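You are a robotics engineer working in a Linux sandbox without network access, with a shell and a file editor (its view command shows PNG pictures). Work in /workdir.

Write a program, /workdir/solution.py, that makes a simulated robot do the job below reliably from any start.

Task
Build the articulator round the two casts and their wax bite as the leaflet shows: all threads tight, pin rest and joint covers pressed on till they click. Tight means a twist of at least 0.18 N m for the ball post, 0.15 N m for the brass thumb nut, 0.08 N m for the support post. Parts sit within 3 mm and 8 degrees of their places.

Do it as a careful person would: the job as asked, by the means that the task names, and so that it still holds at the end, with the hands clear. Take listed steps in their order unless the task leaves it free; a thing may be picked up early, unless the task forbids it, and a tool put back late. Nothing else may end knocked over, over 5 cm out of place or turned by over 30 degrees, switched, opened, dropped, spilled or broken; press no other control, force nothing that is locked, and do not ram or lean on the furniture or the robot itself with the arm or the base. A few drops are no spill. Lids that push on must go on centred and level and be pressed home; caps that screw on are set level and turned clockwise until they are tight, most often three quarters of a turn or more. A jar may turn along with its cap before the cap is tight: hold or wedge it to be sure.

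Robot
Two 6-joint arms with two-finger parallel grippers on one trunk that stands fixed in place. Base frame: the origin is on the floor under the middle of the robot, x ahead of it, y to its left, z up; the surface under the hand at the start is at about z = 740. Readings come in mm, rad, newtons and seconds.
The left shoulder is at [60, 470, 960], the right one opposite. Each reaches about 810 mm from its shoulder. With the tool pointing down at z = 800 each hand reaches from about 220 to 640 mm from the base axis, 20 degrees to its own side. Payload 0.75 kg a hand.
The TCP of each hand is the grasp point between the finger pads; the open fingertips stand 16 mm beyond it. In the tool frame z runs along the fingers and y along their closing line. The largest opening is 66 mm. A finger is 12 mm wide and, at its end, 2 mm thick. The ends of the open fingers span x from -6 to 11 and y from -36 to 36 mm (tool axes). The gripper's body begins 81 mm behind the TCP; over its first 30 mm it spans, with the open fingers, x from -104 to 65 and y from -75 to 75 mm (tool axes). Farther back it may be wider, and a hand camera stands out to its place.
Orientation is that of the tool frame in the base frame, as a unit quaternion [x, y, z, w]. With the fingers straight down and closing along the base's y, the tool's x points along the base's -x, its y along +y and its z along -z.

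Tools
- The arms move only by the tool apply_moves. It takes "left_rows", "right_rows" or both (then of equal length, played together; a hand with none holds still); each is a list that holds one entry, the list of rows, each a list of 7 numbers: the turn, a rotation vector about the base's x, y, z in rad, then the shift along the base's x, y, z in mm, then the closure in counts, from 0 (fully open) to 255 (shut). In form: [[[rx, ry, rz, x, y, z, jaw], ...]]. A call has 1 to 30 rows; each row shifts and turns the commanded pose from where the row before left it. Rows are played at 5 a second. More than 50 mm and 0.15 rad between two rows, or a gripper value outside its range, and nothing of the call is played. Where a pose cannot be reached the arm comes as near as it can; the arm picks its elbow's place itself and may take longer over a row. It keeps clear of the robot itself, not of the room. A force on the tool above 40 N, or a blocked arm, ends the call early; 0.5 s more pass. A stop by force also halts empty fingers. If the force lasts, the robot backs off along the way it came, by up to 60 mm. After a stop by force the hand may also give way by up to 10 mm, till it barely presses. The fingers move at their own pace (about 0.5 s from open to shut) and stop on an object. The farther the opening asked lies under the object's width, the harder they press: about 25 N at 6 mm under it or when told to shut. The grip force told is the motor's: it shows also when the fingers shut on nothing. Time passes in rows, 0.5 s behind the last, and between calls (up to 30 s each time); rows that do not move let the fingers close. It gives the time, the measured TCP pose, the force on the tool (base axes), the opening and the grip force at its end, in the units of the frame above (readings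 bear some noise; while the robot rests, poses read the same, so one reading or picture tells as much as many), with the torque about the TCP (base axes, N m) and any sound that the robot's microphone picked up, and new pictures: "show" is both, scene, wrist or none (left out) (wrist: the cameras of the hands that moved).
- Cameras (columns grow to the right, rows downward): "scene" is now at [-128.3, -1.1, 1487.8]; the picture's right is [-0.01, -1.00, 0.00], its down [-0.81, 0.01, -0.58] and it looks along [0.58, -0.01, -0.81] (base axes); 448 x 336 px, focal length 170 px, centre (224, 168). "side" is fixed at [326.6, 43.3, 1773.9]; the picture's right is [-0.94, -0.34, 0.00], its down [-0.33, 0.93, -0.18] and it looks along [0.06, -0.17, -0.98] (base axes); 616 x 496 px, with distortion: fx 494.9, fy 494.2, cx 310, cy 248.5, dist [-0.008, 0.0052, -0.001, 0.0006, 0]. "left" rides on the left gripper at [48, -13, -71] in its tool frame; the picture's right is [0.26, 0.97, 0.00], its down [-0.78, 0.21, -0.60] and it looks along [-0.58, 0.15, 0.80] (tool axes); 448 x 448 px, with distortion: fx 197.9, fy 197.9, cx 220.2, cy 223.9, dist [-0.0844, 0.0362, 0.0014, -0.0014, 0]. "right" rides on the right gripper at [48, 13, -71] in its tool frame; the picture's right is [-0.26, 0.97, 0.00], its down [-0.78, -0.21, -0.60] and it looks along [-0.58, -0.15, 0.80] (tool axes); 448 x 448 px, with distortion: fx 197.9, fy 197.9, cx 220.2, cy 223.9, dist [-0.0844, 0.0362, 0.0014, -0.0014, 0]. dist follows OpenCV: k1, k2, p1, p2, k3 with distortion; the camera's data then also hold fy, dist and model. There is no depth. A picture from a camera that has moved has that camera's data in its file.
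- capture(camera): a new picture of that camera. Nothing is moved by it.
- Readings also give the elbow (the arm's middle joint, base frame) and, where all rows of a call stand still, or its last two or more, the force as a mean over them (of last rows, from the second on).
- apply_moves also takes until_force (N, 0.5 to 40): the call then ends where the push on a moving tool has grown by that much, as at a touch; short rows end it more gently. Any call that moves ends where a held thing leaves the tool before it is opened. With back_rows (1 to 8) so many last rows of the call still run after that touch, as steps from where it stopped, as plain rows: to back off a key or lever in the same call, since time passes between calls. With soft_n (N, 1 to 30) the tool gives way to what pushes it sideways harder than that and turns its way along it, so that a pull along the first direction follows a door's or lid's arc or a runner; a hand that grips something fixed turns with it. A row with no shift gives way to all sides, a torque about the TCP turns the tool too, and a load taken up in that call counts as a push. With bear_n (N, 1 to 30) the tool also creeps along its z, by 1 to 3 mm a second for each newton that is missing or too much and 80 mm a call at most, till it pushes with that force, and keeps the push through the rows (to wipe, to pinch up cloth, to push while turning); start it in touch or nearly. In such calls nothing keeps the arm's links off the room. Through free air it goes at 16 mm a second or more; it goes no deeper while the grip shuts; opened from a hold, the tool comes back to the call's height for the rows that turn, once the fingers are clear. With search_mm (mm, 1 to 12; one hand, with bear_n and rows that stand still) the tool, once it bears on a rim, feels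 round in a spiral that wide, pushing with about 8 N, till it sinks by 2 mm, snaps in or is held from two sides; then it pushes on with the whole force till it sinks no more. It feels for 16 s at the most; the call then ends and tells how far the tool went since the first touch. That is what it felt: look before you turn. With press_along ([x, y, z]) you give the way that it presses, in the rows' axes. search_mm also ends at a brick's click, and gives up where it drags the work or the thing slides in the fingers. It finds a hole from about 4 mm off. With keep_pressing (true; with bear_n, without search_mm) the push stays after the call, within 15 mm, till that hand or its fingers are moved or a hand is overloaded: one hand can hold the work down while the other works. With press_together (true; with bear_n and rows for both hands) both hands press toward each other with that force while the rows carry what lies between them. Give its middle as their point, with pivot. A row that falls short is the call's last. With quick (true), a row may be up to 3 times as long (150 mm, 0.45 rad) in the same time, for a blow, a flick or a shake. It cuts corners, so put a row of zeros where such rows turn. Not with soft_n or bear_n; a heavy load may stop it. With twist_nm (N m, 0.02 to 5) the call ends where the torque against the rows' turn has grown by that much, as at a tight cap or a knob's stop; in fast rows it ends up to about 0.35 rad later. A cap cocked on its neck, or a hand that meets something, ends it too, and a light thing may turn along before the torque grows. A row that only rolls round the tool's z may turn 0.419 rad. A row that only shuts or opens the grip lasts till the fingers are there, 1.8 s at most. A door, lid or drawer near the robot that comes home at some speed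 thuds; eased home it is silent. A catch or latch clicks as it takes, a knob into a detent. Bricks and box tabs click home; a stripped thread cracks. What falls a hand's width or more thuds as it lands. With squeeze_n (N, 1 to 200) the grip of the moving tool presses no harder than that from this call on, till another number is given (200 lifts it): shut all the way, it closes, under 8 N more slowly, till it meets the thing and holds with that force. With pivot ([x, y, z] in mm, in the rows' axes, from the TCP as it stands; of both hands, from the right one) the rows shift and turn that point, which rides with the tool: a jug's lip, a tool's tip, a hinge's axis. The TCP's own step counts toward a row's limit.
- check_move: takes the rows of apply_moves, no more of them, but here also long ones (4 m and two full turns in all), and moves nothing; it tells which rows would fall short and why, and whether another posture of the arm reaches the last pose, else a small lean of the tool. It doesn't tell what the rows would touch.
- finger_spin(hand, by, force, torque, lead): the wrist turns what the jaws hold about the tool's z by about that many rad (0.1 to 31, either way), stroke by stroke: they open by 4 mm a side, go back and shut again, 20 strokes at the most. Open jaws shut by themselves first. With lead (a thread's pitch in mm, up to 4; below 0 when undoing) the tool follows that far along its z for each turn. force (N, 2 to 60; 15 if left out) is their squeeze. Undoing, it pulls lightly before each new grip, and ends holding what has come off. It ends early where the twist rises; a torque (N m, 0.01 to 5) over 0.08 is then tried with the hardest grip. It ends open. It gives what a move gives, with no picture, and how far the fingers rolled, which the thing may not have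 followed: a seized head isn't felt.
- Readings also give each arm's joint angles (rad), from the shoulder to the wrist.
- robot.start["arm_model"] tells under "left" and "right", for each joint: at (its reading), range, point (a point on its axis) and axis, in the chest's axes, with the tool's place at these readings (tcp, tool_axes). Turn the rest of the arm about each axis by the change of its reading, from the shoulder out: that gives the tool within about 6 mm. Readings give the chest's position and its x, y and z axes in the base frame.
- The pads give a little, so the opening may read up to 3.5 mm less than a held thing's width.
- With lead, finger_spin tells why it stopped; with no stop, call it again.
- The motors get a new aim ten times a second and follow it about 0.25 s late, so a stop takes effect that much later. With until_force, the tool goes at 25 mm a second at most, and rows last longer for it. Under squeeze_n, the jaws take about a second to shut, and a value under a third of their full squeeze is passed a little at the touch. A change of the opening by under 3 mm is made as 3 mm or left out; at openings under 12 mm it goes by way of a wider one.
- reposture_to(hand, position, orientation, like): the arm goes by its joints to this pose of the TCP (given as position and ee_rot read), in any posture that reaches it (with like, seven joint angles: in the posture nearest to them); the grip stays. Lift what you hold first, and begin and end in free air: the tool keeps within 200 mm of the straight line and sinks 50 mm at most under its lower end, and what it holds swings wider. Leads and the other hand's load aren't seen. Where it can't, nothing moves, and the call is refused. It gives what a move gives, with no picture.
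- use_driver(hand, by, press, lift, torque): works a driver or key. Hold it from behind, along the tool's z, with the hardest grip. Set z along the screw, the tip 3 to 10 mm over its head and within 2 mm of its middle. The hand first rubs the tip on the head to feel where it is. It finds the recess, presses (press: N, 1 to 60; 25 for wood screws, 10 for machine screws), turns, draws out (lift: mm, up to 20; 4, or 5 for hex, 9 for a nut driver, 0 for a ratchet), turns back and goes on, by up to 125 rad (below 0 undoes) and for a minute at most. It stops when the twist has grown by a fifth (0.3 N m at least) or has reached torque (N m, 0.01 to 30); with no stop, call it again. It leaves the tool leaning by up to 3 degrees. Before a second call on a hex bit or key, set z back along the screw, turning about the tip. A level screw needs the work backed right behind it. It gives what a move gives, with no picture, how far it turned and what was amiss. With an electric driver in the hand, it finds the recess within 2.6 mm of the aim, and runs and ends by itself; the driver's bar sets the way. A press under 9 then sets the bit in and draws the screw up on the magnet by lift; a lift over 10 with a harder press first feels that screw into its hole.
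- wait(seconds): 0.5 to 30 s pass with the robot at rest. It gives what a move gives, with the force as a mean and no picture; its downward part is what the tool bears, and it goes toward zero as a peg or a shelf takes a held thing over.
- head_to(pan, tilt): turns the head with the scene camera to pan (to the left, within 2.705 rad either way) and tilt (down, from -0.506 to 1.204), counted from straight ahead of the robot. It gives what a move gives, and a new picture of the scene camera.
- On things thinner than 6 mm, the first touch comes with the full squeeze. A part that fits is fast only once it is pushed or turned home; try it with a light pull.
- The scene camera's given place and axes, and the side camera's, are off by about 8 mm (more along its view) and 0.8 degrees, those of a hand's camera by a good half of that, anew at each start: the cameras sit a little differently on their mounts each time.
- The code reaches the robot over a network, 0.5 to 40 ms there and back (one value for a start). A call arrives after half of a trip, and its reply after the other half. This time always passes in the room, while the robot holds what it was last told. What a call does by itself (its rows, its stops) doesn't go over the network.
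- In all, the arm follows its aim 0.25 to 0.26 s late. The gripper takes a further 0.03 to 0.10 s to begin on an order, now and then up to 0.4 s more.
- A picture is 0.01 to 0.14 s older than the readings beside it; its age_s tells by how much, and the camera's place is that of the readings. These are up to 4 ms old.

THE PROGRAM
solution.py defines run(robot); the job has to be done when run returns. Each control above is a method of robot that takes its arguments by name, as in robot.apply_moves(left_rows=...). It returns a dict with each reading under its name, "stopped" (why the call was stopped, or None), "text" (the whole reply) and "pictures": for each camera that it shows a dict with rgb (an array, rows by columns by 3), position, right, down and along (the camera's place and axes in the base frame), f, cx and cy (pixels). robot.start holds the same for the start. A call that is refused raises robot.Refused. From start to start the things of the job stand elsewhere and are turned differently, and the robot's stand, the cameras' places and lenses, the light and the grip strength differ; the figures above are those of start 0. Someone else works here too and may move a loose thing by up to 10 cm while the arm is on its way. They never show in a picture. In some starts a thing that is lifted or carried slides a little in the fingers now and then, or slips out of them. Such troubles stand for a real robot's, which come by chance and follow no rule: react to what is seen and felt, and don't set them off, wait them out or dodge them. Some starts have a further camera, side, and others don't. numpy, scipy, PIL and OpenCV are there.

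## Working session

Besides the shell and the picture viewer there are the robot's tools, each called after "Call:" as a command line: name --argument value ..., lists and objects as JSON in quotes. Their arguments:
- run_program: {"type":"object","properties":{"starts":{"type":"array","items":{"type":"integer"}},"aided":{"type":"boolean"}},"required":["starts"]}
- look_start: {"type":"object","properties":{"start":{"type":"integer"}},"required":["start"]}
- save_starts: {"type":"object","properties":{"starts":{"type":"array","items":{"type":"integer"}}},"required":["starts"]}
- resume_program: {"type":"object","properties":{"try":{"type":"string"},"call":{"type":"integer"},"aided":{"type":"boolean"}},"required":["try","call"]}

Start 0 reads:
time: 0.0
left_position: [289.0, -20.4, 995.4]
left_ee_rot: [0.0, 1.0, 0.008, -0.004]
left_ft_force: [0.6, -1.7, 0.6]
left_ft_torque: [0.01, 0.04, -0.02]
left_gripper_width: 66.0
left_grasp_force: 0.0
left_joint angles: [1.134, 0.766, 0.0, 0.6, 0.0, 1.791, 1.133]
left_elbow: [166.0, 242.9, 1135.1]
right_position: [400.9, -373.3, 1056.0]
right_ee_rot: [-0.001, 1.0, -0.003, -0.003]
right_ft_force: [0.0, -0.4, -0.1]
right_ft_torque: [0.04, -0.02, -0.01]
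right_gripper_width: 66.0
right_grasp_force: 0.1
right_joint angles: [0.278, -0.01, 0.0, 1.599, -0.003, 1.564, 0.276]
right_elbow: [113.9, -455.0, 1260.8]
chest position: [0.1, 0.0, 960.1]
chest axes: [[1.0, -0.0002, 0.0], [0.0002, 1.0, 0.0], [0.0, 0.0, 1.0]]
head pan, tilt: [-0.014, 0.951]
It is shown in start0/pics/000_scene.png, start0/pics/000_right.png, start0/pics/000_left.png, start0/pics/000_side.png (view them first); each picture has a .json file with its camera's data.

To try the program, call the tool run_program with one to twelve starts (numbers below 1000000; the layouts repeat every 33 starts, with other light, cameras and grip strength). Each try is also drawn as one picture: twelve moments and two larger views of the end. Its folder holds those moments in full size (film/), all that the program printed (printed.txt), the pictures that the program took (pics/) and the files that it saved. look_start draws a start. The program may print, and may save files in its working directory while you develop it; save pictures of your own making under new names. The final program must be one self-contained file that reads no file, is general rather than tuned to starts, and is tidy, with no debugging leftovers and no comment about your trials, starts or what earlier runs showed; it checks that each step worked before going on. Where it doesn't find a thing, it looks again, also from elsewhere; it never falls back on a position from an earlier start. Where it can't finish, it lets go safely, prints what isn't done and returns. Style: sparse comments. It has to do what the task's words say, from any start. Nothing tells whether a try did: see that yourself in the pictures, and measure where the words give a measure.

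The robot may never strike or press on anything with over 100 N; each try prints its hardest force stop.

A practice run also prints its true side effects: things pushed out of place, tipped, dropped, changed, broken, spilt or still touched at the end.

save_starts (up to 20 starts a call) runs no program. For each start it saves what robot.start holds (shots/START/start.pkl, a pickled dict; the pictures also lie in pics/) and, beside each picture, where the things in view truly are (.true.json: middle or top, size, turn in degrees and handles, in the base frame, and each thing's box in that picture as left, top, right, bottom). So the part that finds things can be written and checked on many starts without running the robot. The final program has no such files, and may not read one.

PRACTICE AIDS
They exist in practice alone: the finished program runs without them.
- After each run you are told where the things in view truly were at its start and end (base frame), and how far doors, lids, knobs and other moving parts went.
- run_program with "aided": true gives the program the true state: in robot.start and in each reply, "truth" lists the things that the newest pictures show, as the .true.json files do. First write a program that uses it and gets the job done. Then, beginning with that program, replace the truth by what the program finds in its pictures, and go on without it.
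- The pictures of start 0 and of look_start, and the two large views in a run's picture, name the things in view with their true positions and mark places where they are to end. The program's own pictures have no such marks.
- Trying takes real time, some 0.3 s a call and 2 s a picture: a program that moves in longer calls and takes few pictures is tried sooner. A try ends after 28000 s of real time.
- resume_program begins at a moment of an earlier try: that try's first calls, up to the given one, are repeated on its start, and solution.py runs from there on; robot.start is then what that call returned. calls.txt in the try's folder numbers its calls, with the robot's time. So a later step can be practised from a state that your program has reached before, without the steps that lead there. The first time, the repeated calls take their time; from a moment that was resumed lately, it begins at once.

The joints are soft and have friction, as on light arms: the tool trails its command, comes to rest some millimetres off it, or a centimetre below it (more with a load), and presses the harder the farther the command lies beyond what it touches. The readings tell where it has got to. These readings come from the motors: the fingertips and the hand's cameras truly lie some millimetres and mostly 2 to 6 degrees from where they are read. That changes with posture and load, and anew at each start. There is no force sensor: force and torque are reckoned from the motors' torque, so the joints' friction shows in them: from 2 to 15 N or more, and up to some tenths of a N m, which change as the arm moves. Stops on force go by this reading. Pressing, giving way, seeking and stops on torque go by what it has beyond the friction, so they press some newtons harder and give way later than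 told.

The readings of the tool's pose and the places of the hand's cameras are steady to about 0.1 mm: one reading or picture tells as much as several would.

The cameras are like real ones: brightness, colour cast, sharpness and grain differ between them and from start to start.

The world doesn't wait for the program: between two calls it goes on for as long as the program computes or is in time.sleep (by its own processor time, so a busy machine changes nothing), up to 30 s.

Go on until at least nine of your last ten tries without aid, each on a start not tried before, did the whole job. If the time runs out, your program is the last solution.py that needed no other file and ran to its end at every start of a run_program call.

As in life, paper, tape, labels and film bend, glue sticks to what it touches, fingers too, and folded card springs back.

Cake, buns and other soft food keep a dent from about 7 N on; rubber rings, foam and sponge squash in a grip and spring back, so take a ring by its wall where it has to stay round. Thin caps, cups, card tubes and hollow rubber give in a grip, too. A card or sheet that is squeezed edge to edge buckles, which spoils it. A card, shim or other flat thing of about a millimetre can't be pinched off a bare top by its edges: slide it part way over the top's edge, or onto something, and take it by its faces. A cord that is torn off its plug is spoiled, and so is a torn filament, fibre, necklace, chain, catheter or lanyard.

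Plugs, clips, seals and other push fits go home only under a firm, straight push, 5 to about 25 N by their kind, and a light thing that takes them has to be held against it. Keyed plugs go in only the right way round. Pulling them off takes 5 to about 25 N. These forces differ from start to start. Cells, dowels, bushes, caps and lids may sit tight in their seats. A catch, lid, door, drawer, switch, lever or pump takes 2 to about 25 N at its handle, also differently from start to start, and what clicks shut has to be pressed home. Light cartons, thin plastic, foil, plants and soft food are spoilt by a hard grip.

```bash
cd /workdir; ls -laR . | head -50; cat start0/pics/*.json; nproc; free -g; python3 -V
```

```text
.:
total 16
drwxr-xr-x  4 agent agent 4096 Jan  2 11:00 .
drwxr-xr-x 22 root  root  4096 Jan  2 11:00 ..
drwxr-xr-x  2 agent agent 4096 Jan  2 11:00 pics
drwxr-xr-x  3 agent agent 4096 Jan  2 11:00 start0

./pics:
total 8
drwxr-xr-x 2 agent agent 4096 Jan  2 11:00 .
drwxr-xr-x 4 agent agent 4096 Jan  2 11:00 ..

./start0:
total 12
drwxr-xr-x 3 agent agent 4096 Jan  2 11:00 .
drwxr-xr-x 4 agent agent 4096 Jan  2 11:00 ..
drwxr-xr-x 2 agent agent 4096 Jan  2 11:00 pics

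./start0/pics:
total 1260
drwxr-xr-x 2 agent agent   4096 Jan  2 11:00 .
drwxr-xr-x 3 agent agent   4096 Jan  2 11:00 ..
-rw-r--r-- 1 agent agent    274 Jan  1  1970 000_left.json
-rw-r--r-- 1 agent agent 300054 Jan  1  1970 000_left.png
-rw-r--r-- 1 agent agent    275 Jan  1  1970 000_right.json
-rw-r--r-- 1 agent agent 313433 Jan  1  1970 000_right.png
-rw-r--r-- 1 agent agent    196 Jan  1  1970 000_scene.json
-rw-r--r-- 1 agent agent 259114 Jan  1  1970 000_scene.png
-rw-r--r-- 1 agent agent    273 Jan  1  1970 000_side.json
-rw-r--r-- 1 agent agent 381620 Jan  1  1970 000_side.png
{"position": [241.0, -34.7, 1065.8], "right": [-0.2532, 0.9673, 0.0163], "down": [0.7813, 0.1946, 0.5929], "along": [0.5704, 0.1628, -0.805], "f": 197.9, "cx": 220.2, "cy": 223.9, "fy": 197.9, "dist": [-0.0844, 0.0362, 0.0014, -0.0014, 0], "model": "radial", "age_s": 0.046}{"position": [353.5, -360.2, 1126.5], "right": [0.2573, 0.9663, -0.008], "down": [0.7807, -0.2029, 0.591], "along": [0.5694, -0.1583, -0.8067], "f": 197.9, "cx": 220.2, "cy": 223.9, "fy": 197.9, "dist": [-0.0844, 0.0362, 0.0014, -0.0014, 0], "model": "radial", "age_s": 0.02}{"position": [-128.3, -1.1, 1487.8], "right": [-0.0137, -0.9999, 0.0], "down": [-0.8136, 0.0112, -0.5813], "along": [0.5812, -0.008, -0.8137], "f": 169.5, "cx": 224.0, "cy": 168.0, "age_s": 0.043}{"position": [326.6, 43.3, 1773.9], "right": [-0.9421, -0.3352, 0.0], "down": [-0.3298, 0.9268, -0.1799], "along": [0.0603, -0.1695, -0.9837], "f": 494.9, "cx": 310.0, "cy": 248.5, "fy": 494.2, "dist": [-0.008, 0.0052, -0.001, 0.0006, 0], "model": "radial", "age_s": 0.032}2
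               total        used        free      shared  buff/cache   available
Mem:               3           0           3           0           0           3
Swap:              0           0           0
Python 3.13.15
```

View /workdir/start0/pics/000_scene.png

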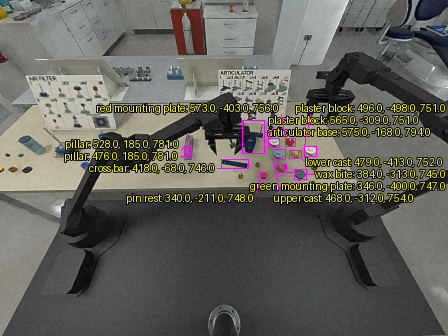

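View /workdir/start0/pics/000_right.png

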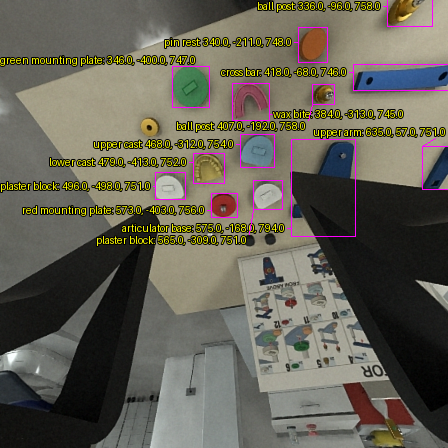

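View /workdir/start0/pics/000_left.png

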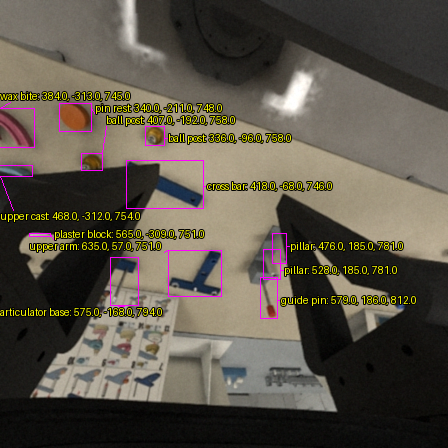

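View /workdir/start0/pics/000_side.png

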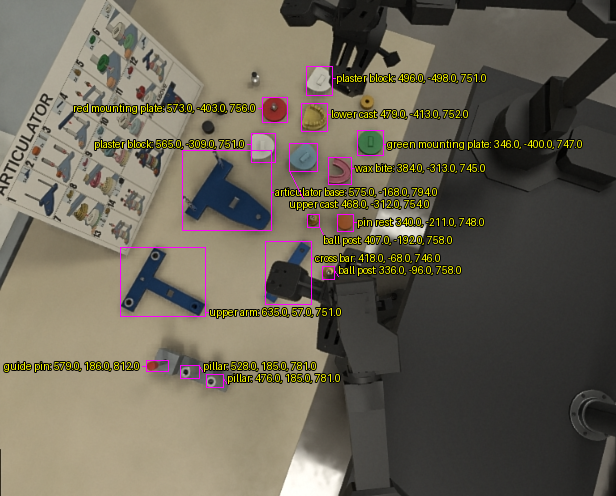

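Call:
save_starts --starts '[0,1,2,3,4,5,6,7,8,9,10,11,12,13,14,15,16,17,18,19]'

```text
shots/0: start.pkl, pics/000_scene.true.json, pics/000_right.true.json, pics/000_left.true.json, pics/000_side.true.json
shots/1: start.pkl, pics/000_scene.true.json, pics/000_right.true.json, pics/000_left.true.json, pics/000_side.true.json
shots/2: start.pkl, pics/000_scene.true.json, pics/000_right.true.json, pics/000_left.true.json, pics/000_side.true.json
shots/3: start.pkl, pics/000_scene.true.json, pics/000_right.true.json, pics/000_left.true.json, pics/000_side.true.json
shots/4: start.pkl, pics/000_scene.true.json, pics/000_right.true.json, pics/000_left.true.json, pics/000_side.true.json
shots/5: start.pkl, pics/000_scene.true.json, pics/000_right.true.json, pics/000_left.true.json, pics/000_side.true.json
shots/6: start.pkl, pics/000_scene.true.json, pics/000_right.true.json, pics/000_left.true.json, pics/000_side.true.json
shots/7: start.pkl, pics/000_scene.true.json, pics/000_right.true.json, pics/000_left.true.json, pics/000_side.true.json
shots/8: start.pkl, pics/000_scene.true.json, pics/000_right.true.json, pics/000_left.true.json, pics/000_side.true.json
shots/9: start.pkl, pics/000_scene.true.json, pics/000_right.true.json, pics/000_left.true.json, pics/000_side.true.json
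shots/10: start.pkl, pics/000_scene.true.json, pics/000_right.true.json, pics/000_left.true.json, pics/000_side.true.json
shots/11: start.pkl, pics/000_scene.true.json, pics/000_right.true.json, pics/000_left.true.json, pics/000_side.true.json
shots/12: start.pkl, pics/000_scene.true.json, pics/000_right.true.json, pics/000_left.true.json, pics/000_side.true.json
shots/13: start.pkl, pics/000_scene.true.json, pics/000_right.true.json, pics/000_left.true.json, pics/000_side.true.json
shots/14: start.pkl, pics/000_scene.true.json, pics/000_right.true.json, pics/000_left.true.json, pics/000_side.true.json
shots/15: start.pkl, pics/000_scene.true.json, pics/000_right.true.json, pics/000_left.true.json, pics/000_side.true.json
shots/16: start.pkl, pics/000_scene.true.json, pics/000_right.true.json, pics/000_left.true.json, pics/000_side.true.json
shots/17: start.pkl, pics/000_scene.true.json, pics/000_right.true.json, pics/000_left.true.json, pics/000_side.true.json
shots/18: start.pkl, pics/000_scene.true.json, pics/000_right.true.json, pics/000_left.true.json, pics/000_side.true.json
shots/19: start.pkl, pics/000_scene.true.json, pics/000_right.true.json, pics/000_left.true.json, pics/000_side.true.json
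```

Call:
look_start --start 1

```text
time: 0.0
left_position: [289.8, -4.4, 996.2]
left_ee_rot: [0.001, 1.0, 0.007, -0.003]
left_ft_force: [1.2, -1.7, 0.4]
left_ft_torque: [0.01, -0.01, 0.02]
left_gripper_width: 66.0
left_grasp_force: 0.1
left_joint angles: [1.121, 0.668, 0.0, 0.778, 0.0, 1.712, 1.117]
left_elbow: [160.9, 261.1, 1159.0]
right_position: [324.1, -384.5, 1051.5]
right_ee_rot: [0.0, 1.0, -0.002, -0.006]
right_ft_force: [-0.1, -0.6, 0.8]
right_ft_torque: [0.02, -0.05, 0.0]
right_gripper_width: 66.0
right_grasp_force: 0.1
right_joint angles: [0.312, -0.258, 0.0, 1.876, 0.002, 1.538, 0.312]
right_elbow: [42.0, -476.0, 1265.0]
chest position: [0.2, 0.1, 960.0]
chest axes: [[1.0, 0.0, 0.0], [0.0, 1.0, 0.0], [0.0, 0.0, 1.0]]
head pan, tilt: [-0.182, 0.833]
pictures: runs/002_start1/pics/000_scene.png, runs/002_start1/pics/000_right.png, runs/002_start1/pics/000_left.png, runs/002_start1/pics/000_side.png
```

```bash
cd /workdir; ls -R shots/0 runs; python3 -c "
import json
for c in ['side','right']:
    d=json.load(open(f'shots/0/pics/000_{c}.true.json'))
    print(type(d))
    for t in (d if isinstance(d,list) else d.items()): print(t)
"; python3 -c "
import pickle
d=pickle.load(open('shots/0/start.pkl','rb'))
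for k,v in d.items():
    if k!='pictures': print(k,':',v)
"; pip list 2>/dev/null
```

```text
runs:
002_start1

runs/002_start1:
pics

runs/002_start1/pics:
000_left.json
000_left.png
000_right.json
000_right.png
000_scene.json
000_scene.png
000_side.json
000_side.png

shots/0:
pics
start.pkl

shots/0/pics:
000_left.json
000_left.png
000_left.true.json
000_right.json
000_right.png
000_right.true.json
000_scene.json
000_scene.png
000_scene.true.json
000_side.json
000_side.png
000_side.true.json
<class 'dict'>
('time_s', 0.0)
('things', [{'name': 'articulator base', 'centre': [575.0, -168.0, 794.0], 'size': [144.0, 165.0, 108.0], 'yaw': -101.0, 'tilt': 0, 'foot_top_z': [740.0, 848.0], 'box': [182, 150, 271, 230]}, {'name': 'pillar', 'centre': [528.0, 185.0, 781.0], 'size': [20.0, 20.0, 70.0], 'yaw': -90.0, 'tilt': 0, 'foot_top_z': [746.0, 816.0], 'box': [180, 365, 199, 378]}, {'name': 'pillar', 'centre': [476.0, 185.0, 781.0], 'size': [20.0, 20.0, 70.0], 'yaw': -90.0, 'tilt': 0, 'foot_top_z': [746.0, 816.0], 'box': [206, 374, 223, 387]}, {'name': 'cross bar', 'centre': [418.0, -68.0, 746.0], 'size': [140.0, 24.0, 12.0], 'yaw': -103.0, 'tilt': 0, 'foot_top_z': [740.0, 752.0], 'box': [265, 241, 311, 304]}, {'name': 'green mounting plate', 'centre': [346.0, -400.0, 747.0], 'size': [56.0, 56.0, 15.0], 'yaw': -73.0, 'tilt': 0, 'foot_top_z': [740.0, 755.0], 'box': [357, 130, 383, 155]}, {'name': 'plaster block', 'centre': [565.0, -309.0, 751.0], 'size': [58.0, 52.0, 22.0], 'yaw': -69.0, 'tilt': 0, 'foot_top_z': [740.0, 762.0], 'box': [251, 133, 275, 162]}, {'name': 'lower cast', 'centre': [479.0, -413.0, 752.0], 'size': [58.0, 52.0, 24.0], 'yaw': -87.0, 'tilt': 0, 'foot_top_z': [740.0, 764.0], 'box': [301, 103, 327, 131]}, {'name': 'wax bite', 'centre': [384.0, -313.0, 745.0],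 'size': [59.0, 45.0, 11.0], 'yaw': -85.0, 'tilt': 0, 'foot_top_z': [740.0, 751.0], 'box': [328, 157, 351, 184]}, {'name': 'upper cast', 'centre': [468.0, -312.0, 754.0], 'size': [58.0, 52.0, 29.0], 'yaw': -117.0, 'tilt': 0, 'foot_top_z': [740.0, 769.0], 'box': [289, 143, 317, 171]}, {'name': 'plaster block', 'centre': [496.0, -498.0, 751.0], 'size': [58.0, 52.0, 22.0], 'yaw': -101.0, 'tilt': 0, 'foot_top_z': [740.0, 762.0], 'box': [306, 66, 332, 95]}, {'name': 'red mounting plate', 'centre': [573.0, -403.0, 756.0], 'size': [56.0, 56.0, 32.0], 'yaw': -106.0, 'tilt': 0, 'foot_top_z': [740.0, 772.0], 'box': [262, 97, 287, 122]}, {'name': 'upper arm', 'centre': [635.0, 57.0, 751.0], 'size': [140.0, 155.0, 22.0], 'yaw': -97.0, 'tilt': 0, 'foot_top_z': [740.0, 762.0], 'box': [120, 247, 205, 316]}, {'name': 'guide pin', 'centre': [579.0, 186.0, 812.0], 'size': [16.0, 16.0, 131.0], 'yaw': -90.0, 'tilt': 2, 'foot_top_z': [746.0, 878.0], 'box': [146, 360, 168, 371]}, {'name': 'ball post', 'centre': [336.0, -96.0, 758.0], 'size': [26.0, 26.0, 36.0], 'yaw': -83.0, 'tilt': 0, 'foot_top_z': [740.0, 776.0], 'box': [322, 266, 334, 279]}, {'name': 'ball post', 'centre': [407.0, -192.0, 758.0], 'size': [26.0, 26.0, 36.0], 'yaw': -97.0, 'tilt': 0, 'foot_top_z': [740.0, 776.0], 'box': [307, 214, 319, 227]}, {'name': 'pin rest', 'centre': [340.0, -211.0, 748.0], 'size': [34.0, 34.0, 16.0], 'yaw': -96.0, 'tilt': 0, 'foot_top_z': [740.0, 756.0], 'box': [337, 214, 353, 231]}])
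<class 'dict'>
('time_s', 0.0)
('things', [{'name': 'articulator base', 'centre': [575.0, -168.0, 794.0], 'size': [144.0, 165.0, 108.0], 'yaw': -101.0, 'tilt': 0, 'foot_top_z': [740.0, 848.0], 'box': [291, 139, 355, 236]}, {'name': 'pillar', 'centre': [528.0, 185.0, 781.0], 'size': [20.0, 20.0, 70.0], 'yaw': -90.0, 'tilt': 0, 'foot_top_z': [746.0, 816.0]}, {'name': 'pillar', 'centre': [476.0, 185.0, 781.0], 'size': [20.0, 20.0, 70.0], 'yaw': -90.0, 'tilt': 0, 'foot_top_z': [746.0, 816.0]}, {'name': 'cross bar', 'centre': [418.0, -68.0, 746.0], 'size': [140.0, 24.0, 12.0], 'yaw': -103.0, 'tilt': 0, 'foot_top_z': [740.0, 752.0], 'box': [353, 64, 455, 90]}, {'name': 'green mounting plate', 'centre': [346.0, -400.0, 747.0], 'size': [56.0, 56.0, 15.0], 'yaw': -73.0, 'tilt': 0, 'foot_top_z': [740.0, 755.0], 'box': [172, 66, 209, 107]}, {'name': 'plaster block', 'centre': [565.0, -309.0, 751.0], 'size': [58.0, 52.0, 22.0], 'yaw': -69.0, 'tilt': 0, 'foot_top_z': [740.0, 762.0], 'box': [253, 180, 282, 209]}, {'name': 'lower cast', 'centre': [479.0, -413.0, 752.0], 'size': [58.0, 52.0, 24.0], 'yaw': -87.0, 'tilt': 0, 'foot_top_z': [740.0, 764.0], 'box': [193, 153, 224, 183]}, {'name': 'wax bite', 'centre': [384.0, -313.0, 745.0], 'size': [59.0, 45.0, 11.0], 'yaw': -85.0, 'tilt': 0, 'foot_top_z': [740.0, 751.0], 'box': [232, 83, 269, 120]}, {'name': 'upper cast', 'centre': [468.0, -312.0, 754.0], 'size': [58.0, 52.0, 29.0], 'yaw': -117.0, 'tilt': 0, 'foot_top_z': [740.0, 769.0], 'box': [240, 134, 274, 167]}, {'name': 'plaster block', 'centre': [496.0, -498.0, 751.0], 'size': [58.0, 52.0, 22.0], 'yaw': -101.0, 'tilt': 0, 'foot_top_z': [740.0, 762.0], 'box': [155, 172, 185, 199]}, {'name': 'red mounting plate', 'centre': [573.0, -403.0, 756.0], 'size': [56.0, 56.0, 32.0], 'yaw': -106.0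, 'tilt': 0, 'foot_top_z': [740.0, 772.0], 'box': [211, 193, 237, 217]}, {'name': 'upper arm', 'centre': [635.0, 57.0, 751.0], 'size': [140.0, 155.0, 22.0], 'yaw': -97.0, 'tilt': 0, 'foot_top_z': [740.0, 762.0], 'box': [422, 146, 449, 189]}, {'name': 'guide pin', 'centre': [579.0, 186.0, 812.0], 'size': [16.0, 16.0, 131.0], 'yaw': -90.0, 'tilt': 2, 'foot_top_z': [746.0, 878.0]}, {'name': 'ball post', 'centre': [336.0, -96.0, 758.0], 'size': [26.0, 26.0, 36.0], 'yaw': -83.0, 'tilt': 0, 'foot_top_z': [740.0, 776.0], 'box': [387, -17, 432, 26]}, {'name': 'ball post', 'centre': [407.0, -192.0, 758.0], 'size': [26.0, 26.0, 36.0], 'yaw': -97.0, 'tilt': 0, 'foot_top_z': [740.0, 776.0], 'box': [312, 84, 334, 104]}, {'name': 'pin rest', 'centre': [340.0, -211.0, 748.0], 'size': [34.0, 34.0, 16.0], 'yaw': -96.0, 'tilt': 0, 'foot_top_z': [740.0, 756.0], 'box': [298, 27, 327, 62]}])
stopped : None
text : time: 0.0
left_position: [289.0, -20.4, 995.4]
left_ee_rot: [0.0, 1.0, 0.008, -0.004]
left_ft_force: [0.6, -1.7, 0.6]
left_ft_torque: [0.01, 0.04, -0.02]
left_gripper_width: 66.0
left_grasp_force: 0.0
left_joint angles: [1.134, 0.766, 0.0, 0.6, 0.0, 1.791, 1.133]
left_elbow: [166.0, 242.9, 1135.1]
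right_position: [400.9, -373.3, 1056.0]
right_ee_rot: [-0.001, 1.0, -0.003, -0.003]
right_ft_force: [0.0, -0.4, -0.1]
right_ft_torque: [0.04, -0.02, -0.01]
right_gripper_width: 66.0
right_grasp_force: 0.1
right_joint angles: [0.278, -0.01, 0.0, 1.599, -0.003, 1.564, 0.276]
right_elbow: [113.9, -455.0, 1260.8]
chest position: [0.1, 0.0, 960.1]
chest axes: [[1.0, -0.0002, 0.0], [0.0002, 1.0, 0.0], [0.0, 0.0, 1.0]]
head pan, tilt: [-0.014, 0.951]
time : 0.0
left_position : [289.0, -20.4, 995.4]
left_ee_rot : [0.0, 1.0, 0.008, -0.004]
left_ft_force : [0.6, -1.7, 0.6]
left_ft_torque : [0.01, 0.04, -0.02]
left_gripper_width : 66.0
left_grasp_force : 0.0
left_joint angles : [1.134, 0.766, 0.0, 0.6, 0.0, 1.791, 1.133]
left_elbow : [166.0, 242.9, 1135.1]
right_position : [400.9, -373.3, 1056.0]
right_ee_rot : [-0.001, 1.0, -0.003, -0.003]
right_ft_force : [0.0, -0.4, -0.1]
right_ft_torque : [0.04, -0.02, -0.01]
right_gripper_width : 66.0
right_grasp_force : 0.1
right_joint angles : [0.278, -0.01, 0.0, 1.599, -0.003, 1.564, 0.276]
right_elbow : [113.9, -455.0, 1260.8]
chest position : [0.1, 0.0, 960.1]
chest axes : [[1.0, -0.0002, 0.0], [0.0002, 1.0, 0.0], [0.0, 0.0, 1.0]]
head pan, tilt : [-0.014, 0.951]
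arm_model : {'left': {'at': [1.13377, 0.76655, 0.0, 0.60109, 0.00052, 1.79123, 1.13289], 'range': [[-3.05433, 3.05433], [-1.81514, 1.22173], [0.0, 0.0], [0.03491, 3.10669], [-3.05433, 3.05433], [-1.8326, 2.19911], [-3.05433, 3.05433]], 'point': [[60.0, 470.0, -48.0], [60.0, 470.0, 0.0], [60.0, 470.0, 0.0], [166.2, 242.6, 174.8], [249.1, 65.1, 215.1], [290.6, -23.6, 235.3], [289.8, -22.0, 130.5]], 'axis': [[0.0, 0.0, -1.0], [0.906, 0.4232, 0.0], [0.0, 0.0, 0.0], [0.906, 0.4232, 0.0], [-0.4145, 0.8874, -0.2016], [0.9061, 0.4231, -0.0005], [0.0078, -0.0156, 0.9998]], 'slides': [False, False, False, False, False, False, False], 'tcp': [289.1, -20.5, 35.5], 'tool_axes': [[-1.0, 0.0001, 0.0071], [0.0003, 0.9999, 0.0156], [-0.007, 0.0156, -0.9999]]}, 'right': {'at': [0.27838, -0.01082, 0.0, 1.59855, -0.00279, 1.56329, 0.27629], 'range': [[-3.05433, 3.05433], [-1.81514, 1.22173], [0.0, 0.0], [0.03491, 3.10669], [-3.05433, 3.05433], [-1.8326, 2.19911], [-3.05433, 3.05433]], 'point': [[60.0, -470.0, -48.1], [60.0, -470.0, 0.0], [60.0, -470.0, 0.0], [114.1, -454.5, 300.6], [306.4, -399.6, 297.3], [402.5, -372.1, 295.6], [401.7, -372.7, 190.8]], 'axis': [[0.0, 0.0, 1.0], [-0.2747, 0.9615, 0.0], [0.0, 0.0, 0.0], [-0.2747, 0.9615, 0.0], [0.9614, 0.2747, -0.0169], [-0.2748, 0.9615, -0.0028], [-0.0082, -0.0053, -1.0]], 'slides': [False, False, False, False, False, False, False], 'tcp': [401.0, -373.2, 95.8], 'tool_axes': [[-1.0, -0.0012, 0.0074], [-0.0012, 1.0, -0.0053], [-0.0074, -0.0053, -1.0]]}}
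```

View /workdir/runs/002_start1/pics/000_side.png

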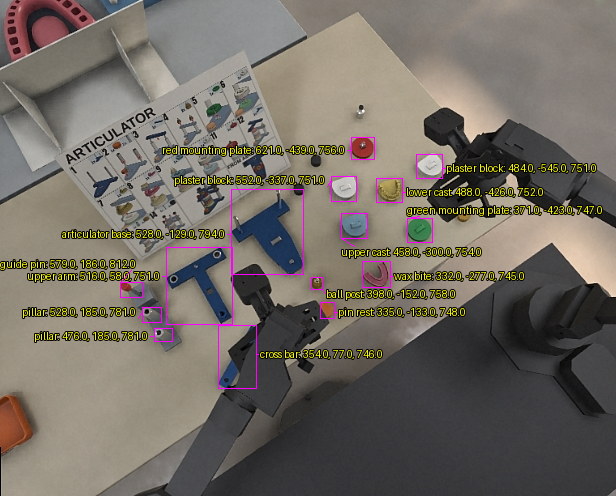

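View /workdir/runs/002_start1/pics/000_scene.png

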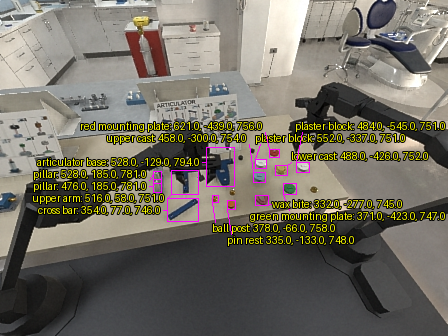

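```bash
cd /workdir; python3 -V; python3 -c "import cv2,scipy,numpy;print(cv2.__version__,scipy.__version__,numpy.__version__)"; python3 -c "import torch" ; python3 -c "import mujoco"; python3 -c "import sklearn"; python3 -c "import numba"; which gcc g++ cc; python3 - <<'E'
import json,glob,collections,pickle
for s in range(20):
    th={}
    for f in glob.glob(f'shots/{s}/pics/*.true.json'):
        for t in json.load(open(f))['things']:
            th[(t['name'],tuple(t['centre']))]=t
    d=pickle.load(open(f'shots/{s}/start.pkl','rb'))
    print(s,list(d['pictures']),d['left_position'],d['right_position'],d['chest position'])
    print('   ', '; '.join(f"{k[0]} {int(k[1][0])},{int(k[1][1])},{int(k[1][2])} y{int(t['yaw'])}" for k,t in sorted(th.items())))
E
```

```text
Python 3.13.15
4.12.0 1.16.1 2.3.5
0 ['scene', 'right', 'left', 'side'] [289.0, -20.4, 995.4] [400.9, -373.3, 1056.0] [0.1, 0.0, 960.1]
    articulator base 575,-168,794 y-101; ball post 336,-96,758 y-83; ball post 407,-192,758 y-97; cross bar 418,-68,746 y-103; green mounting plate 346,-400,747 y-73; guide pin 579,186,812 y-90; lower cast 479,-413,752 y-87; pillar 476,185,781 y-90; pillar 528,185,781 y-90; pin rest 340,-211,748 y-96; plaster block 496,-498,751 y-101; plaster block 565,-309,751 y-69; red mounting plate 573,-403,756 y-106; upper arm 635,57,751 y-97; upper cast 468,-312,754 y-117; wax bite 384,-313,745 y-85
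1 ['scene', 'right', 'left', 'side'] [289.8, -4.4, 996.2] [324.1, -384.5, 1051.5] [0.2, 0.1, 960.0]
    articulator base 528,-129,794 y-88; ball post 378,-66,758 y-112; ball post 398,-152,758 y-118; cross bar 354,77,746 y-62; green mounting plate 371,-423,747 y-87; guide pin 579,186,812 y-90; lower cast 488,-426,752 y-106; pillar 476,185,781 y-90; pillar 528,185,781 y-90; pin rest 335,-133,748 y-111; plaster block 484,-545,751 y-87; plaster block 552,-337,751 y-104; red mounting plate 621,-439,756 y-99; upper arm 516,58,751 y-92; upper cast 458,-300,754 y-107; wax bite 332,-277,745 y-91
2 ['scene', 'right', 'left', 'side'] [289.4, 17.1, 1058.4] [347.1, -409.2, 1062.5] [-0.2, 0.1, 960.0]
    articulator base 559,-149,794 y-99; ball post 408,-118,758 y-85; ball post 424,-217,758 y-78; cross bar 343,24,746 y-103; green mounting plate 326,-410,747 y-88; guide pin 579,186,812 y-90; lower cast 469,-428,752 y-64; pillar 476,185,781 y-90; pillar 528,185,781 y-90; pin rest 347,-126,748 y-122; plaster block 444,-546,751 y-92; plaster block 566,-310,751 y-102; red mounting plate 560,-413,756 y-85; upper arm 502,53,751 y-94; upper cast 467,-300,754 y-66; wax bite 358,-214,745 y-95
3 ['scene', 'right', 'left', 'side'] [289.9, -9.2, 994.8] [324.4, -355.6, 1038.0] [0.0, -0.0, 960.1]
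    articulator base 493,-157,794 y-83; ball post 334,-59,758 y-92; ball post 359,-145,758 y-127; cross bar 392,41,746 y-127; green mounting plate 372,-412,747 y-88; guide pin 579,186,812 y-90; lower cast 469,-402,752 y-99; pillar 476,185,781 y-90; pillar 528,185,781 y-90; pin rest 354,-254,748 y-101; plaster block 506,-526,751 y-112; plaster block 557,-294,751 y-60; red mounting plate 552,-400,756 y-115; upper arm 579,35,751 y-76; upper cast 443,-302,754 y-91; wax bite 362,-324,745 y-102
4 ['scene', 'right', 'left', 'side'] [353.3, 24.2, 996.1] [361.2, -379.0, 1021.0] [0.3, -0.1, 959.9]
    articulator base 577,-150,794 y-86; ball post 415,-97,758 y-105; ball post 439,-149,758 y-60; cross bar 380,44,746 y-90; green mounting plate 380,-415,747 y-90; guide pin 579,186,812 y-90; lower cast 467,-366,752 y-71; pillar 476,185,781 y-90; pillar 528,185,781 y-90; pin rest 368,-202,748 y-67; plaster block 481,-467,751 y-96; plaster block 572,-313,751 y-109; red mounting plate 575,-415,756 y-90; upper arm 542,52,751 y-109; upper cast 477,-283,754 y-82; wax bite 379,-282,745 y-63
5 ['scene', 'right', 'left', 'side'] [290.5, 5.6, 1040.1] [300.5, -345.2, 1118.3] [-0.1, 0.1, 960.1]
    articulator base 522,-163,794 y-91; ball post 359,-132,758 y-104; ball post 408,-200,758 y-103; cross bar 343,49,746 y-70; green mounting plate 351,-408,747 y-86; guide pin 579,186,812 y-90; lower cast 493,-423,752 y-94; pillar 476,185,781 y-90; pillar 528,185,781 y-90; pin rest 321,-214,748 y-96; plaster block 459,-513,751 y-114; plaster block 548,-296,751 y-63; red mounting plate 610,-416,756 y-99; upper arm 493,26,751 y-92; upper cast 466,-333,754 y-80; wax bite 393,-322,745 y-82
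6 ['scene', 'right', 'left', 'side'] [287.7, -34.8, 995.4] [405.8, -392.7, 1024.1] [0.2, 0.1, 960.0]
    articulator base 481,-137,794 y-95; ball post 314,-96,758 y-82; ball post 335,-171,758 y-104; cross bar 405,30,746 y-111; green mounting plate 340,-409,747 y-61; guide pin 579,186,812 y-90; lower cast 452,-428,752 y-88; pillar 476,185,781 y-90; pillar 528,185,781 y-90; pin rest 336,-245,748 y-95; plaster block 442,-530,751 y-104; plaster block 647,-207,751 y-92; red mounting plate 571,-422,756 y-83; upper arm 576,29,751 y-90; upper cast 470,-329,754 y-108; wax bite 375,-320,745 y-90
7 ['scene', 'right', 'left', 'side'] [288.7, -24.1, 995.3] [368.2, -440.4, 1080.0] [-0.1, 0.0, 960.0]
    articulator base 496,-164,794 y-117; ball post 346,-17,758 y-102; ball post 354,-145,758 y-99; cross bar 438,37,746 y-109; green mounting plate 399,-415,747 y-73; guide pin 579,186,812 y-90; lower cast 496,-405,752 y-87; pillar 476,185,781 y-90; pillar 528,185,781 y-90; pin rest 343,-216,748 y-89; plaster block 481,-546,751 y-60; plaster block 576,-333,751 y-108; red mounting plate 597,-415,756 y-91; upper arm 580,69,751 y-84; upper cast 454,-323,754 y-71; wax bite 329,-314,745 y-83
8 ['scene', 'right', 'left', 'side'] [289.0, -24.7, 995.6] [328.9, -418.9, 1022.4] [-0.0, 0.0, 960.0]
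    articulator base 506,-162,794 y-95; ball post 317,-133,758 y-89; ball post 475,6,758 y-90; cross bar 400,37,746 y-106; green mounting plate 349,-412,747 y-80; guide pin 579,186,812 y-90; lower cast 490,-389,752 y-77; pillar 476,185,781 y-90; pillar 528,185,781 y-90; pin rest 344,-205,748 y-102; plaster block 504,-504,751 y-99; plaster block 568,-308,751 y-88; red mounting plate 621,-436,756 y-88; upper arm 587,63,751 y-90; upper cast 458,-298,754 y-88; wax bite 377,-301,745 y-56
9 ['scene', 'right', 'left', 'side'] [288.0, -29.1, 994.8] [369.6, -356.9, 1060.0] [0.1, 0.1, 960.1]
    articulator base 511,-141,794 y-75; ball post 350,-68,758 y-72; ball post 354,-156,758 y-79; cross bar 377,94,746 y-94; green mounting plate 345,-410,747 y-116; guide pin 579,186,812 y-90; lower cast 474,-416,752 y-89; pillar 476,185,781 y-90; pillar 528,185,781 y-90; pin rest 320,-210,748 y-96; plaster block 454,-523,751 y-125; plaster block 547,-303,751 y-92; red mounting plate 548,-439,756 y-95; upper arm 557,49,751 y-97; upper cast 467,-322,754 y-59; wax bite 378,-320,745 y-93
10 ['scene', 'right', 'left', 'side'] [288.5, -26.6, 996.1] [420.1, -388.9, 1039.8] [0.2, -0.1, 959.9]
    articulator base 497,-148,794 y-85; ball post 337,-67,758 y-62; ball post 375,-156,758 y-93; cross bar 438,45,746 y-56; green mounting plate 376,-419,747 y-70; guide pin 579,186,812 y-90; lower cast 487,-421,752 y-94; pillar 476,185,781 y-90; pillar 528,185,781 y-90; pin rest 362,-235,748 y-75; plaster block 470,-534,751 y-92; plaster block 583,-326,751 y-94; red mounting plate 604,-433,756 y-67; upper arm 603,42,751 y-87; upper cast 491,-297,754 y-71; wax bite 392,-320,745 y-80
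11 ['scene', 'right', 'left', 'side'] [290.3, -2.1, 1039.2] [327.7, -304.8, 1056.5] [0.0, -0.2, 960.0]
    articulator base 526,-152,794 y-86; ball post 322,-86,758 y-90; ball post 395,-133,758 y-83; cross bar 357,19,746 y-86; green mounting plate 336,-420,747 y-99; guide pin 579,186,812 y-90; lower cast 479,-376,752 y-73; pillar 476,185,781 y-90; pillar 528,185,781 y-90; pin rest 338,-220,748 y-104; plaster block 481,-559,751 y-80; plaster block 579,-315,751 y-94; red mounting plate 588,-444,756 y-119; upper arm 535,28,751 y-89; upper cast 451,-289,754 y-92; wax bite 333,-296,745 y-83
12 ['scene', 'right', 'left', 'side'] [395.6, 469.4, 1041.7] [373.5, -404.1, 1044.2] [-0.3, 0.0, 960.0]
    articulator base 480,-196,794 y-95; ball post 325,-147,758 y-83; ball post 355,-95,758 y-90; cross bar 366,12,746 y-105; green mounting plate 383,-434,747 y-95; guide pin 579,186,812 y-90; lower cast 479,-416,752 y-99; pillar 476,185,781 y-90; pillar 528,185,781 y-90; pin rest 332,-232,748 y-82; plaster block 466,-535,751 y-80; plaster block 563,-327,751 y-88; red mounting plate 591,-451,756 y-104; upper arm 509,10,751 y-106; upper cast 473,-337,754 y-87; wax bite 354,-327,745 y-76
13 ['scene', 'right', 'left', 'side'] [353.6, -1.2, 994.9] [327.5, -438.6, 1063.1] [-0.1, 0.2, 960.0]
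    articulator base 540,-165,794 y-92; ball post 341,-35,758 y-113; ball post 364,-135,758 y-63; cross bar 369,75,746 y-92; green mounting plate 342,-395,747 y-87; guide pin 579,186,812 y-90; lower cast 452,-409,752 y-89; pillar 476,185,781 y-90; pillar 528,185,781 y-90; pin rest 410,-226,748 y-89; plaster block 458,-553,751 y-123; plaster block 553,-304,751 y-109; red mounting plate 629,-436,756 y-91; upper arm 526,28,751 y-86; upper cast 453,-318,754 y-114; wax bite 332,-225,745 y-102
14 ['scene', 'right', 'left', 'side'] [354.2, 8.0, 995.2] [403.3, -420.0, 1027.5] [-0.2, -0.0, 960.0]
    articulator base 535,-162,794 y-102; ball post 345,-106,758 y-94; ball post 411,-146,758 y-91; cross bar 359,4,746 y-72; green mounting plate 369,-423,747 y-88; guide pin 579,186,812 y-90; lower cast 459,-423,752 y-100; pillar 476,185,781 y-90; pillar 528,185,781 y-90; pin rest 350,-202,748 y-98; plaster block 475,-519,751 y-72; plaster block 563,-308,751 y-96; red mounting plate 585,-447,756 y-72; upper arm 506,67,751 y-97; upper cast 459,-318,754 y-110; wax bite 362,-323,745 y-90
15 ['scene', 'right', 'left', 'side'] [289.5, -12.6, 995.7] [343.0, -464.3, 1100.4] [0.1, -0.2, 960.0]
    articulator base 580,-180,794 y-86; ball post 409,-88,758 y-128; ball post 431,-174,758 y-91; cross bar 390,22,746 y-115; green mounting plate 388,-412,747 y-96; guide pin 579,186,812 y-90; lower cast 475,-419,752 y-93; pillar 476,185,781 y-90; pillar 528,185,781 y-90; pin rest 334,-168,748 y-61; plaster block 481,-553,751 y-128; plaster block 565,-322,751 y-91; red mounting plate 574,-424,756 y-116; upper arm 572,49,751 y-64; upper cast 482,-317,754 y-94; wax bite 392,-314,745 y-53
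16 ['scene', 'right', 'left', 'side'] [289.4, -10.4, 995.2] [276.2, -358.4, 1069.6] [-0.1, 0.0, 960.1]
    articulator base 562,-146,794 y-113; ball post 344,-169,758 y-83; ball post 388,-92,758 y-73; cross bar 405,98,746 y-95; green mounting plate 353,-410,747 y-91; guide pin 579,186,812 y-90; lower cast 475,-422,752 y-109; pillar 476,185,781 y-90; pillar 528,185,781 y-90; pin rest 409,-144,748 y-84; plaster block 475,-558,751 y-73; plaster block 546,-341,751 y-88; red mounting plate 605,-432,756 y-67; upper arm 599,68,751 y-93; upper cast 454,-291,754 y-86; wax bite 349,-245,745 y-105
17 ['scene', 'right', 'left', 'side'] [354.3, 5.5, 995.1] [338.6, -413.4, 1111.6] [0.2, 0.1, 960.0]
    articulator base 535,-165,794 y-88; ball post 323,-168,758 y-57; ball post 406,-144,758 y-91; cross bar 358,9,746 y-56; green mounting plate 359,-424,747 y-82; guide pin 579,186,812 y-90; lower cast 458,-422,752 y-82; pillar 476,185,781 y-90; pillar 528,185,781 y-90; pin rest 401,-238,748 y-96; plaster block 463,-543,751 y-81; plaster block 544,-317,751 y-98; red mounting plate 613,-420,756 y-96; upper arm 570,34,751 y-120; upper cast 452,-303,754 y-87; wax bite 325,-308,745 y-87
18 ['scene', 'right', 'left', 'side'] [353.5, 19.8, 995.6] [378.9, -373.8, 1116.2] [0.0, -0.0, 960.0]
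    articulator base 510,-145,794 y-87; ball post 366,-80,758 y-86; ball post 373,-125,758 y-89; cross bar 313,-4,746 y-91; green mounting plate 334,-401,747 y-83; guide pin 579,186,812 y-90; lower cast 473,-415,752 y-80; pillar 476,185,781 y-90; pillar 528,185,781 y-90; pin rest 384,-227,748 y-94; plaster block 499,-539,751 y-110; plaster block 558,-328,751 y-103; red mounting plate 593,-449,756 y-77; upper arm 499,27,751 y-81; upper cast 473,-283,754 y-67; wax bite 357,-313,745 y-77
19 ['scene', 'right', 'left', 'side'] [289.4, -15.0, 994.8] [389.0, -374.7, 1034.4] [-0.1, 0.2, 960.1]
    articulator base 530,-160,794 y-95; ball post 332,-106,758 y-80; ball post 346,-155,758 y-84; cross bar 351,61,746 y-84; green mounting plate 343,-413,747 y-77; guide pin 579,186,812 y-90; lower cast 457,-411,752 y-91; pillar 476,185,781 y-90; pillar 528,185,781 y-90; pin rest 390,-236,748 y-81; plaster block 490,-547,751 y-78; plaster block 579,-308,751 y-78; red mounting plate 581,-446,756 y-78; upper arm 512,35,751 y-68; upper cast 498,-336,754 y-88; wax bite 364,-317,745 y-108Traceback (most recent call last):
  File "<string>", line 1, in <module>
    import torch
ModuleNotFoundError: No module named 'torch'
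Traceback (most recent call last):
  File "<string>", line 1, in <module>
    import sklearn
ModuleNotFoundError: No module named 'sklearn'
Traceback (most recent call last):
  File "<string>", line 1, in <module>
    import numba
ModuleNotFoundError: No module named 'numba'
which: no gcc in (/usr/local/sbin:/usr/local/bin:/usr/sbin:/usr/bin:/sbin:/bin)
which: no g++ in (/usr/local/sbin:/usr/local/bin:/usr/sbin:/usr/bin:/sbin:/bin)
which: no cc in (/usr/local/sbin:/usr/local/bin:/usr/sbin:/usr/bin:/sbin:/bin)
```

Call:
save_starts --starts '[20,21,22,23,24,25,26,27,28,29,30,31,32]'

```text
shots/20: start.pkl, pics/000_scene.true.json, pics/000_right.true.json, pics/000_left.true.json, pics/000_side.true.json
shots/21: start.pkl, pics/000_scene.true.json, pics/000_right.true.json, pics/000_left.true.json, pics/000_side.true.json
shots/22: start.pkl, pics/000_scene.true.json, pics/000_right.true.json, pics/000_left.true.json, pics/000_side.true.json
shots/23: start.pkl, pics/000_scene.true.json, pics/000_right.true.json, pics/000_left.true.json, pics/000_side.true.json
shots/24: start.pkl, pics/000_scene.true.json, pics/000_right.true.json, pics/000_left.true.json, pics/000_side.true.json
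shots/25: start.pkl, pics/000_scene.true.json, pics/000_right.true.json, pics/000_left.true.json, pics/000_side.true.json
shots/26: start.pkl, pics/000_scene.true.json, pics/000_right.true.json, pics/000_left.true.json, pics/000_side.true.json
shots/27: start.pkl, pics/000_scene.true.json, pics/000_right.true.json, pics/000_left.true.json, pics/000_side.true.json
shots/28: start.pkl, pics/000_scene.true.json, pics/000_right.true.json, pics/000_left.true.json, pics/000_side.true.json
shots/29: start.pkl, pics/000_scene.true.json, pics/000_right.true.json, pics/000_left.true.json, pics/000_side.true.json
shots/30: start.pkl, pics/000_scene.true.json, pics/000_right.true.json, pics/000_left.true.json, pics/000_side.true.json
shots/31: start.pkl, pics/000_scene.true.json, pics/000_right.true.json, pics/000_left.true.json, pics/000_side.true.json
shots/32: start.pkl, pics/000_scene.true.json, pics/000_right.true.json, pics/000_left.true.json, pics/000_side.true.json
```

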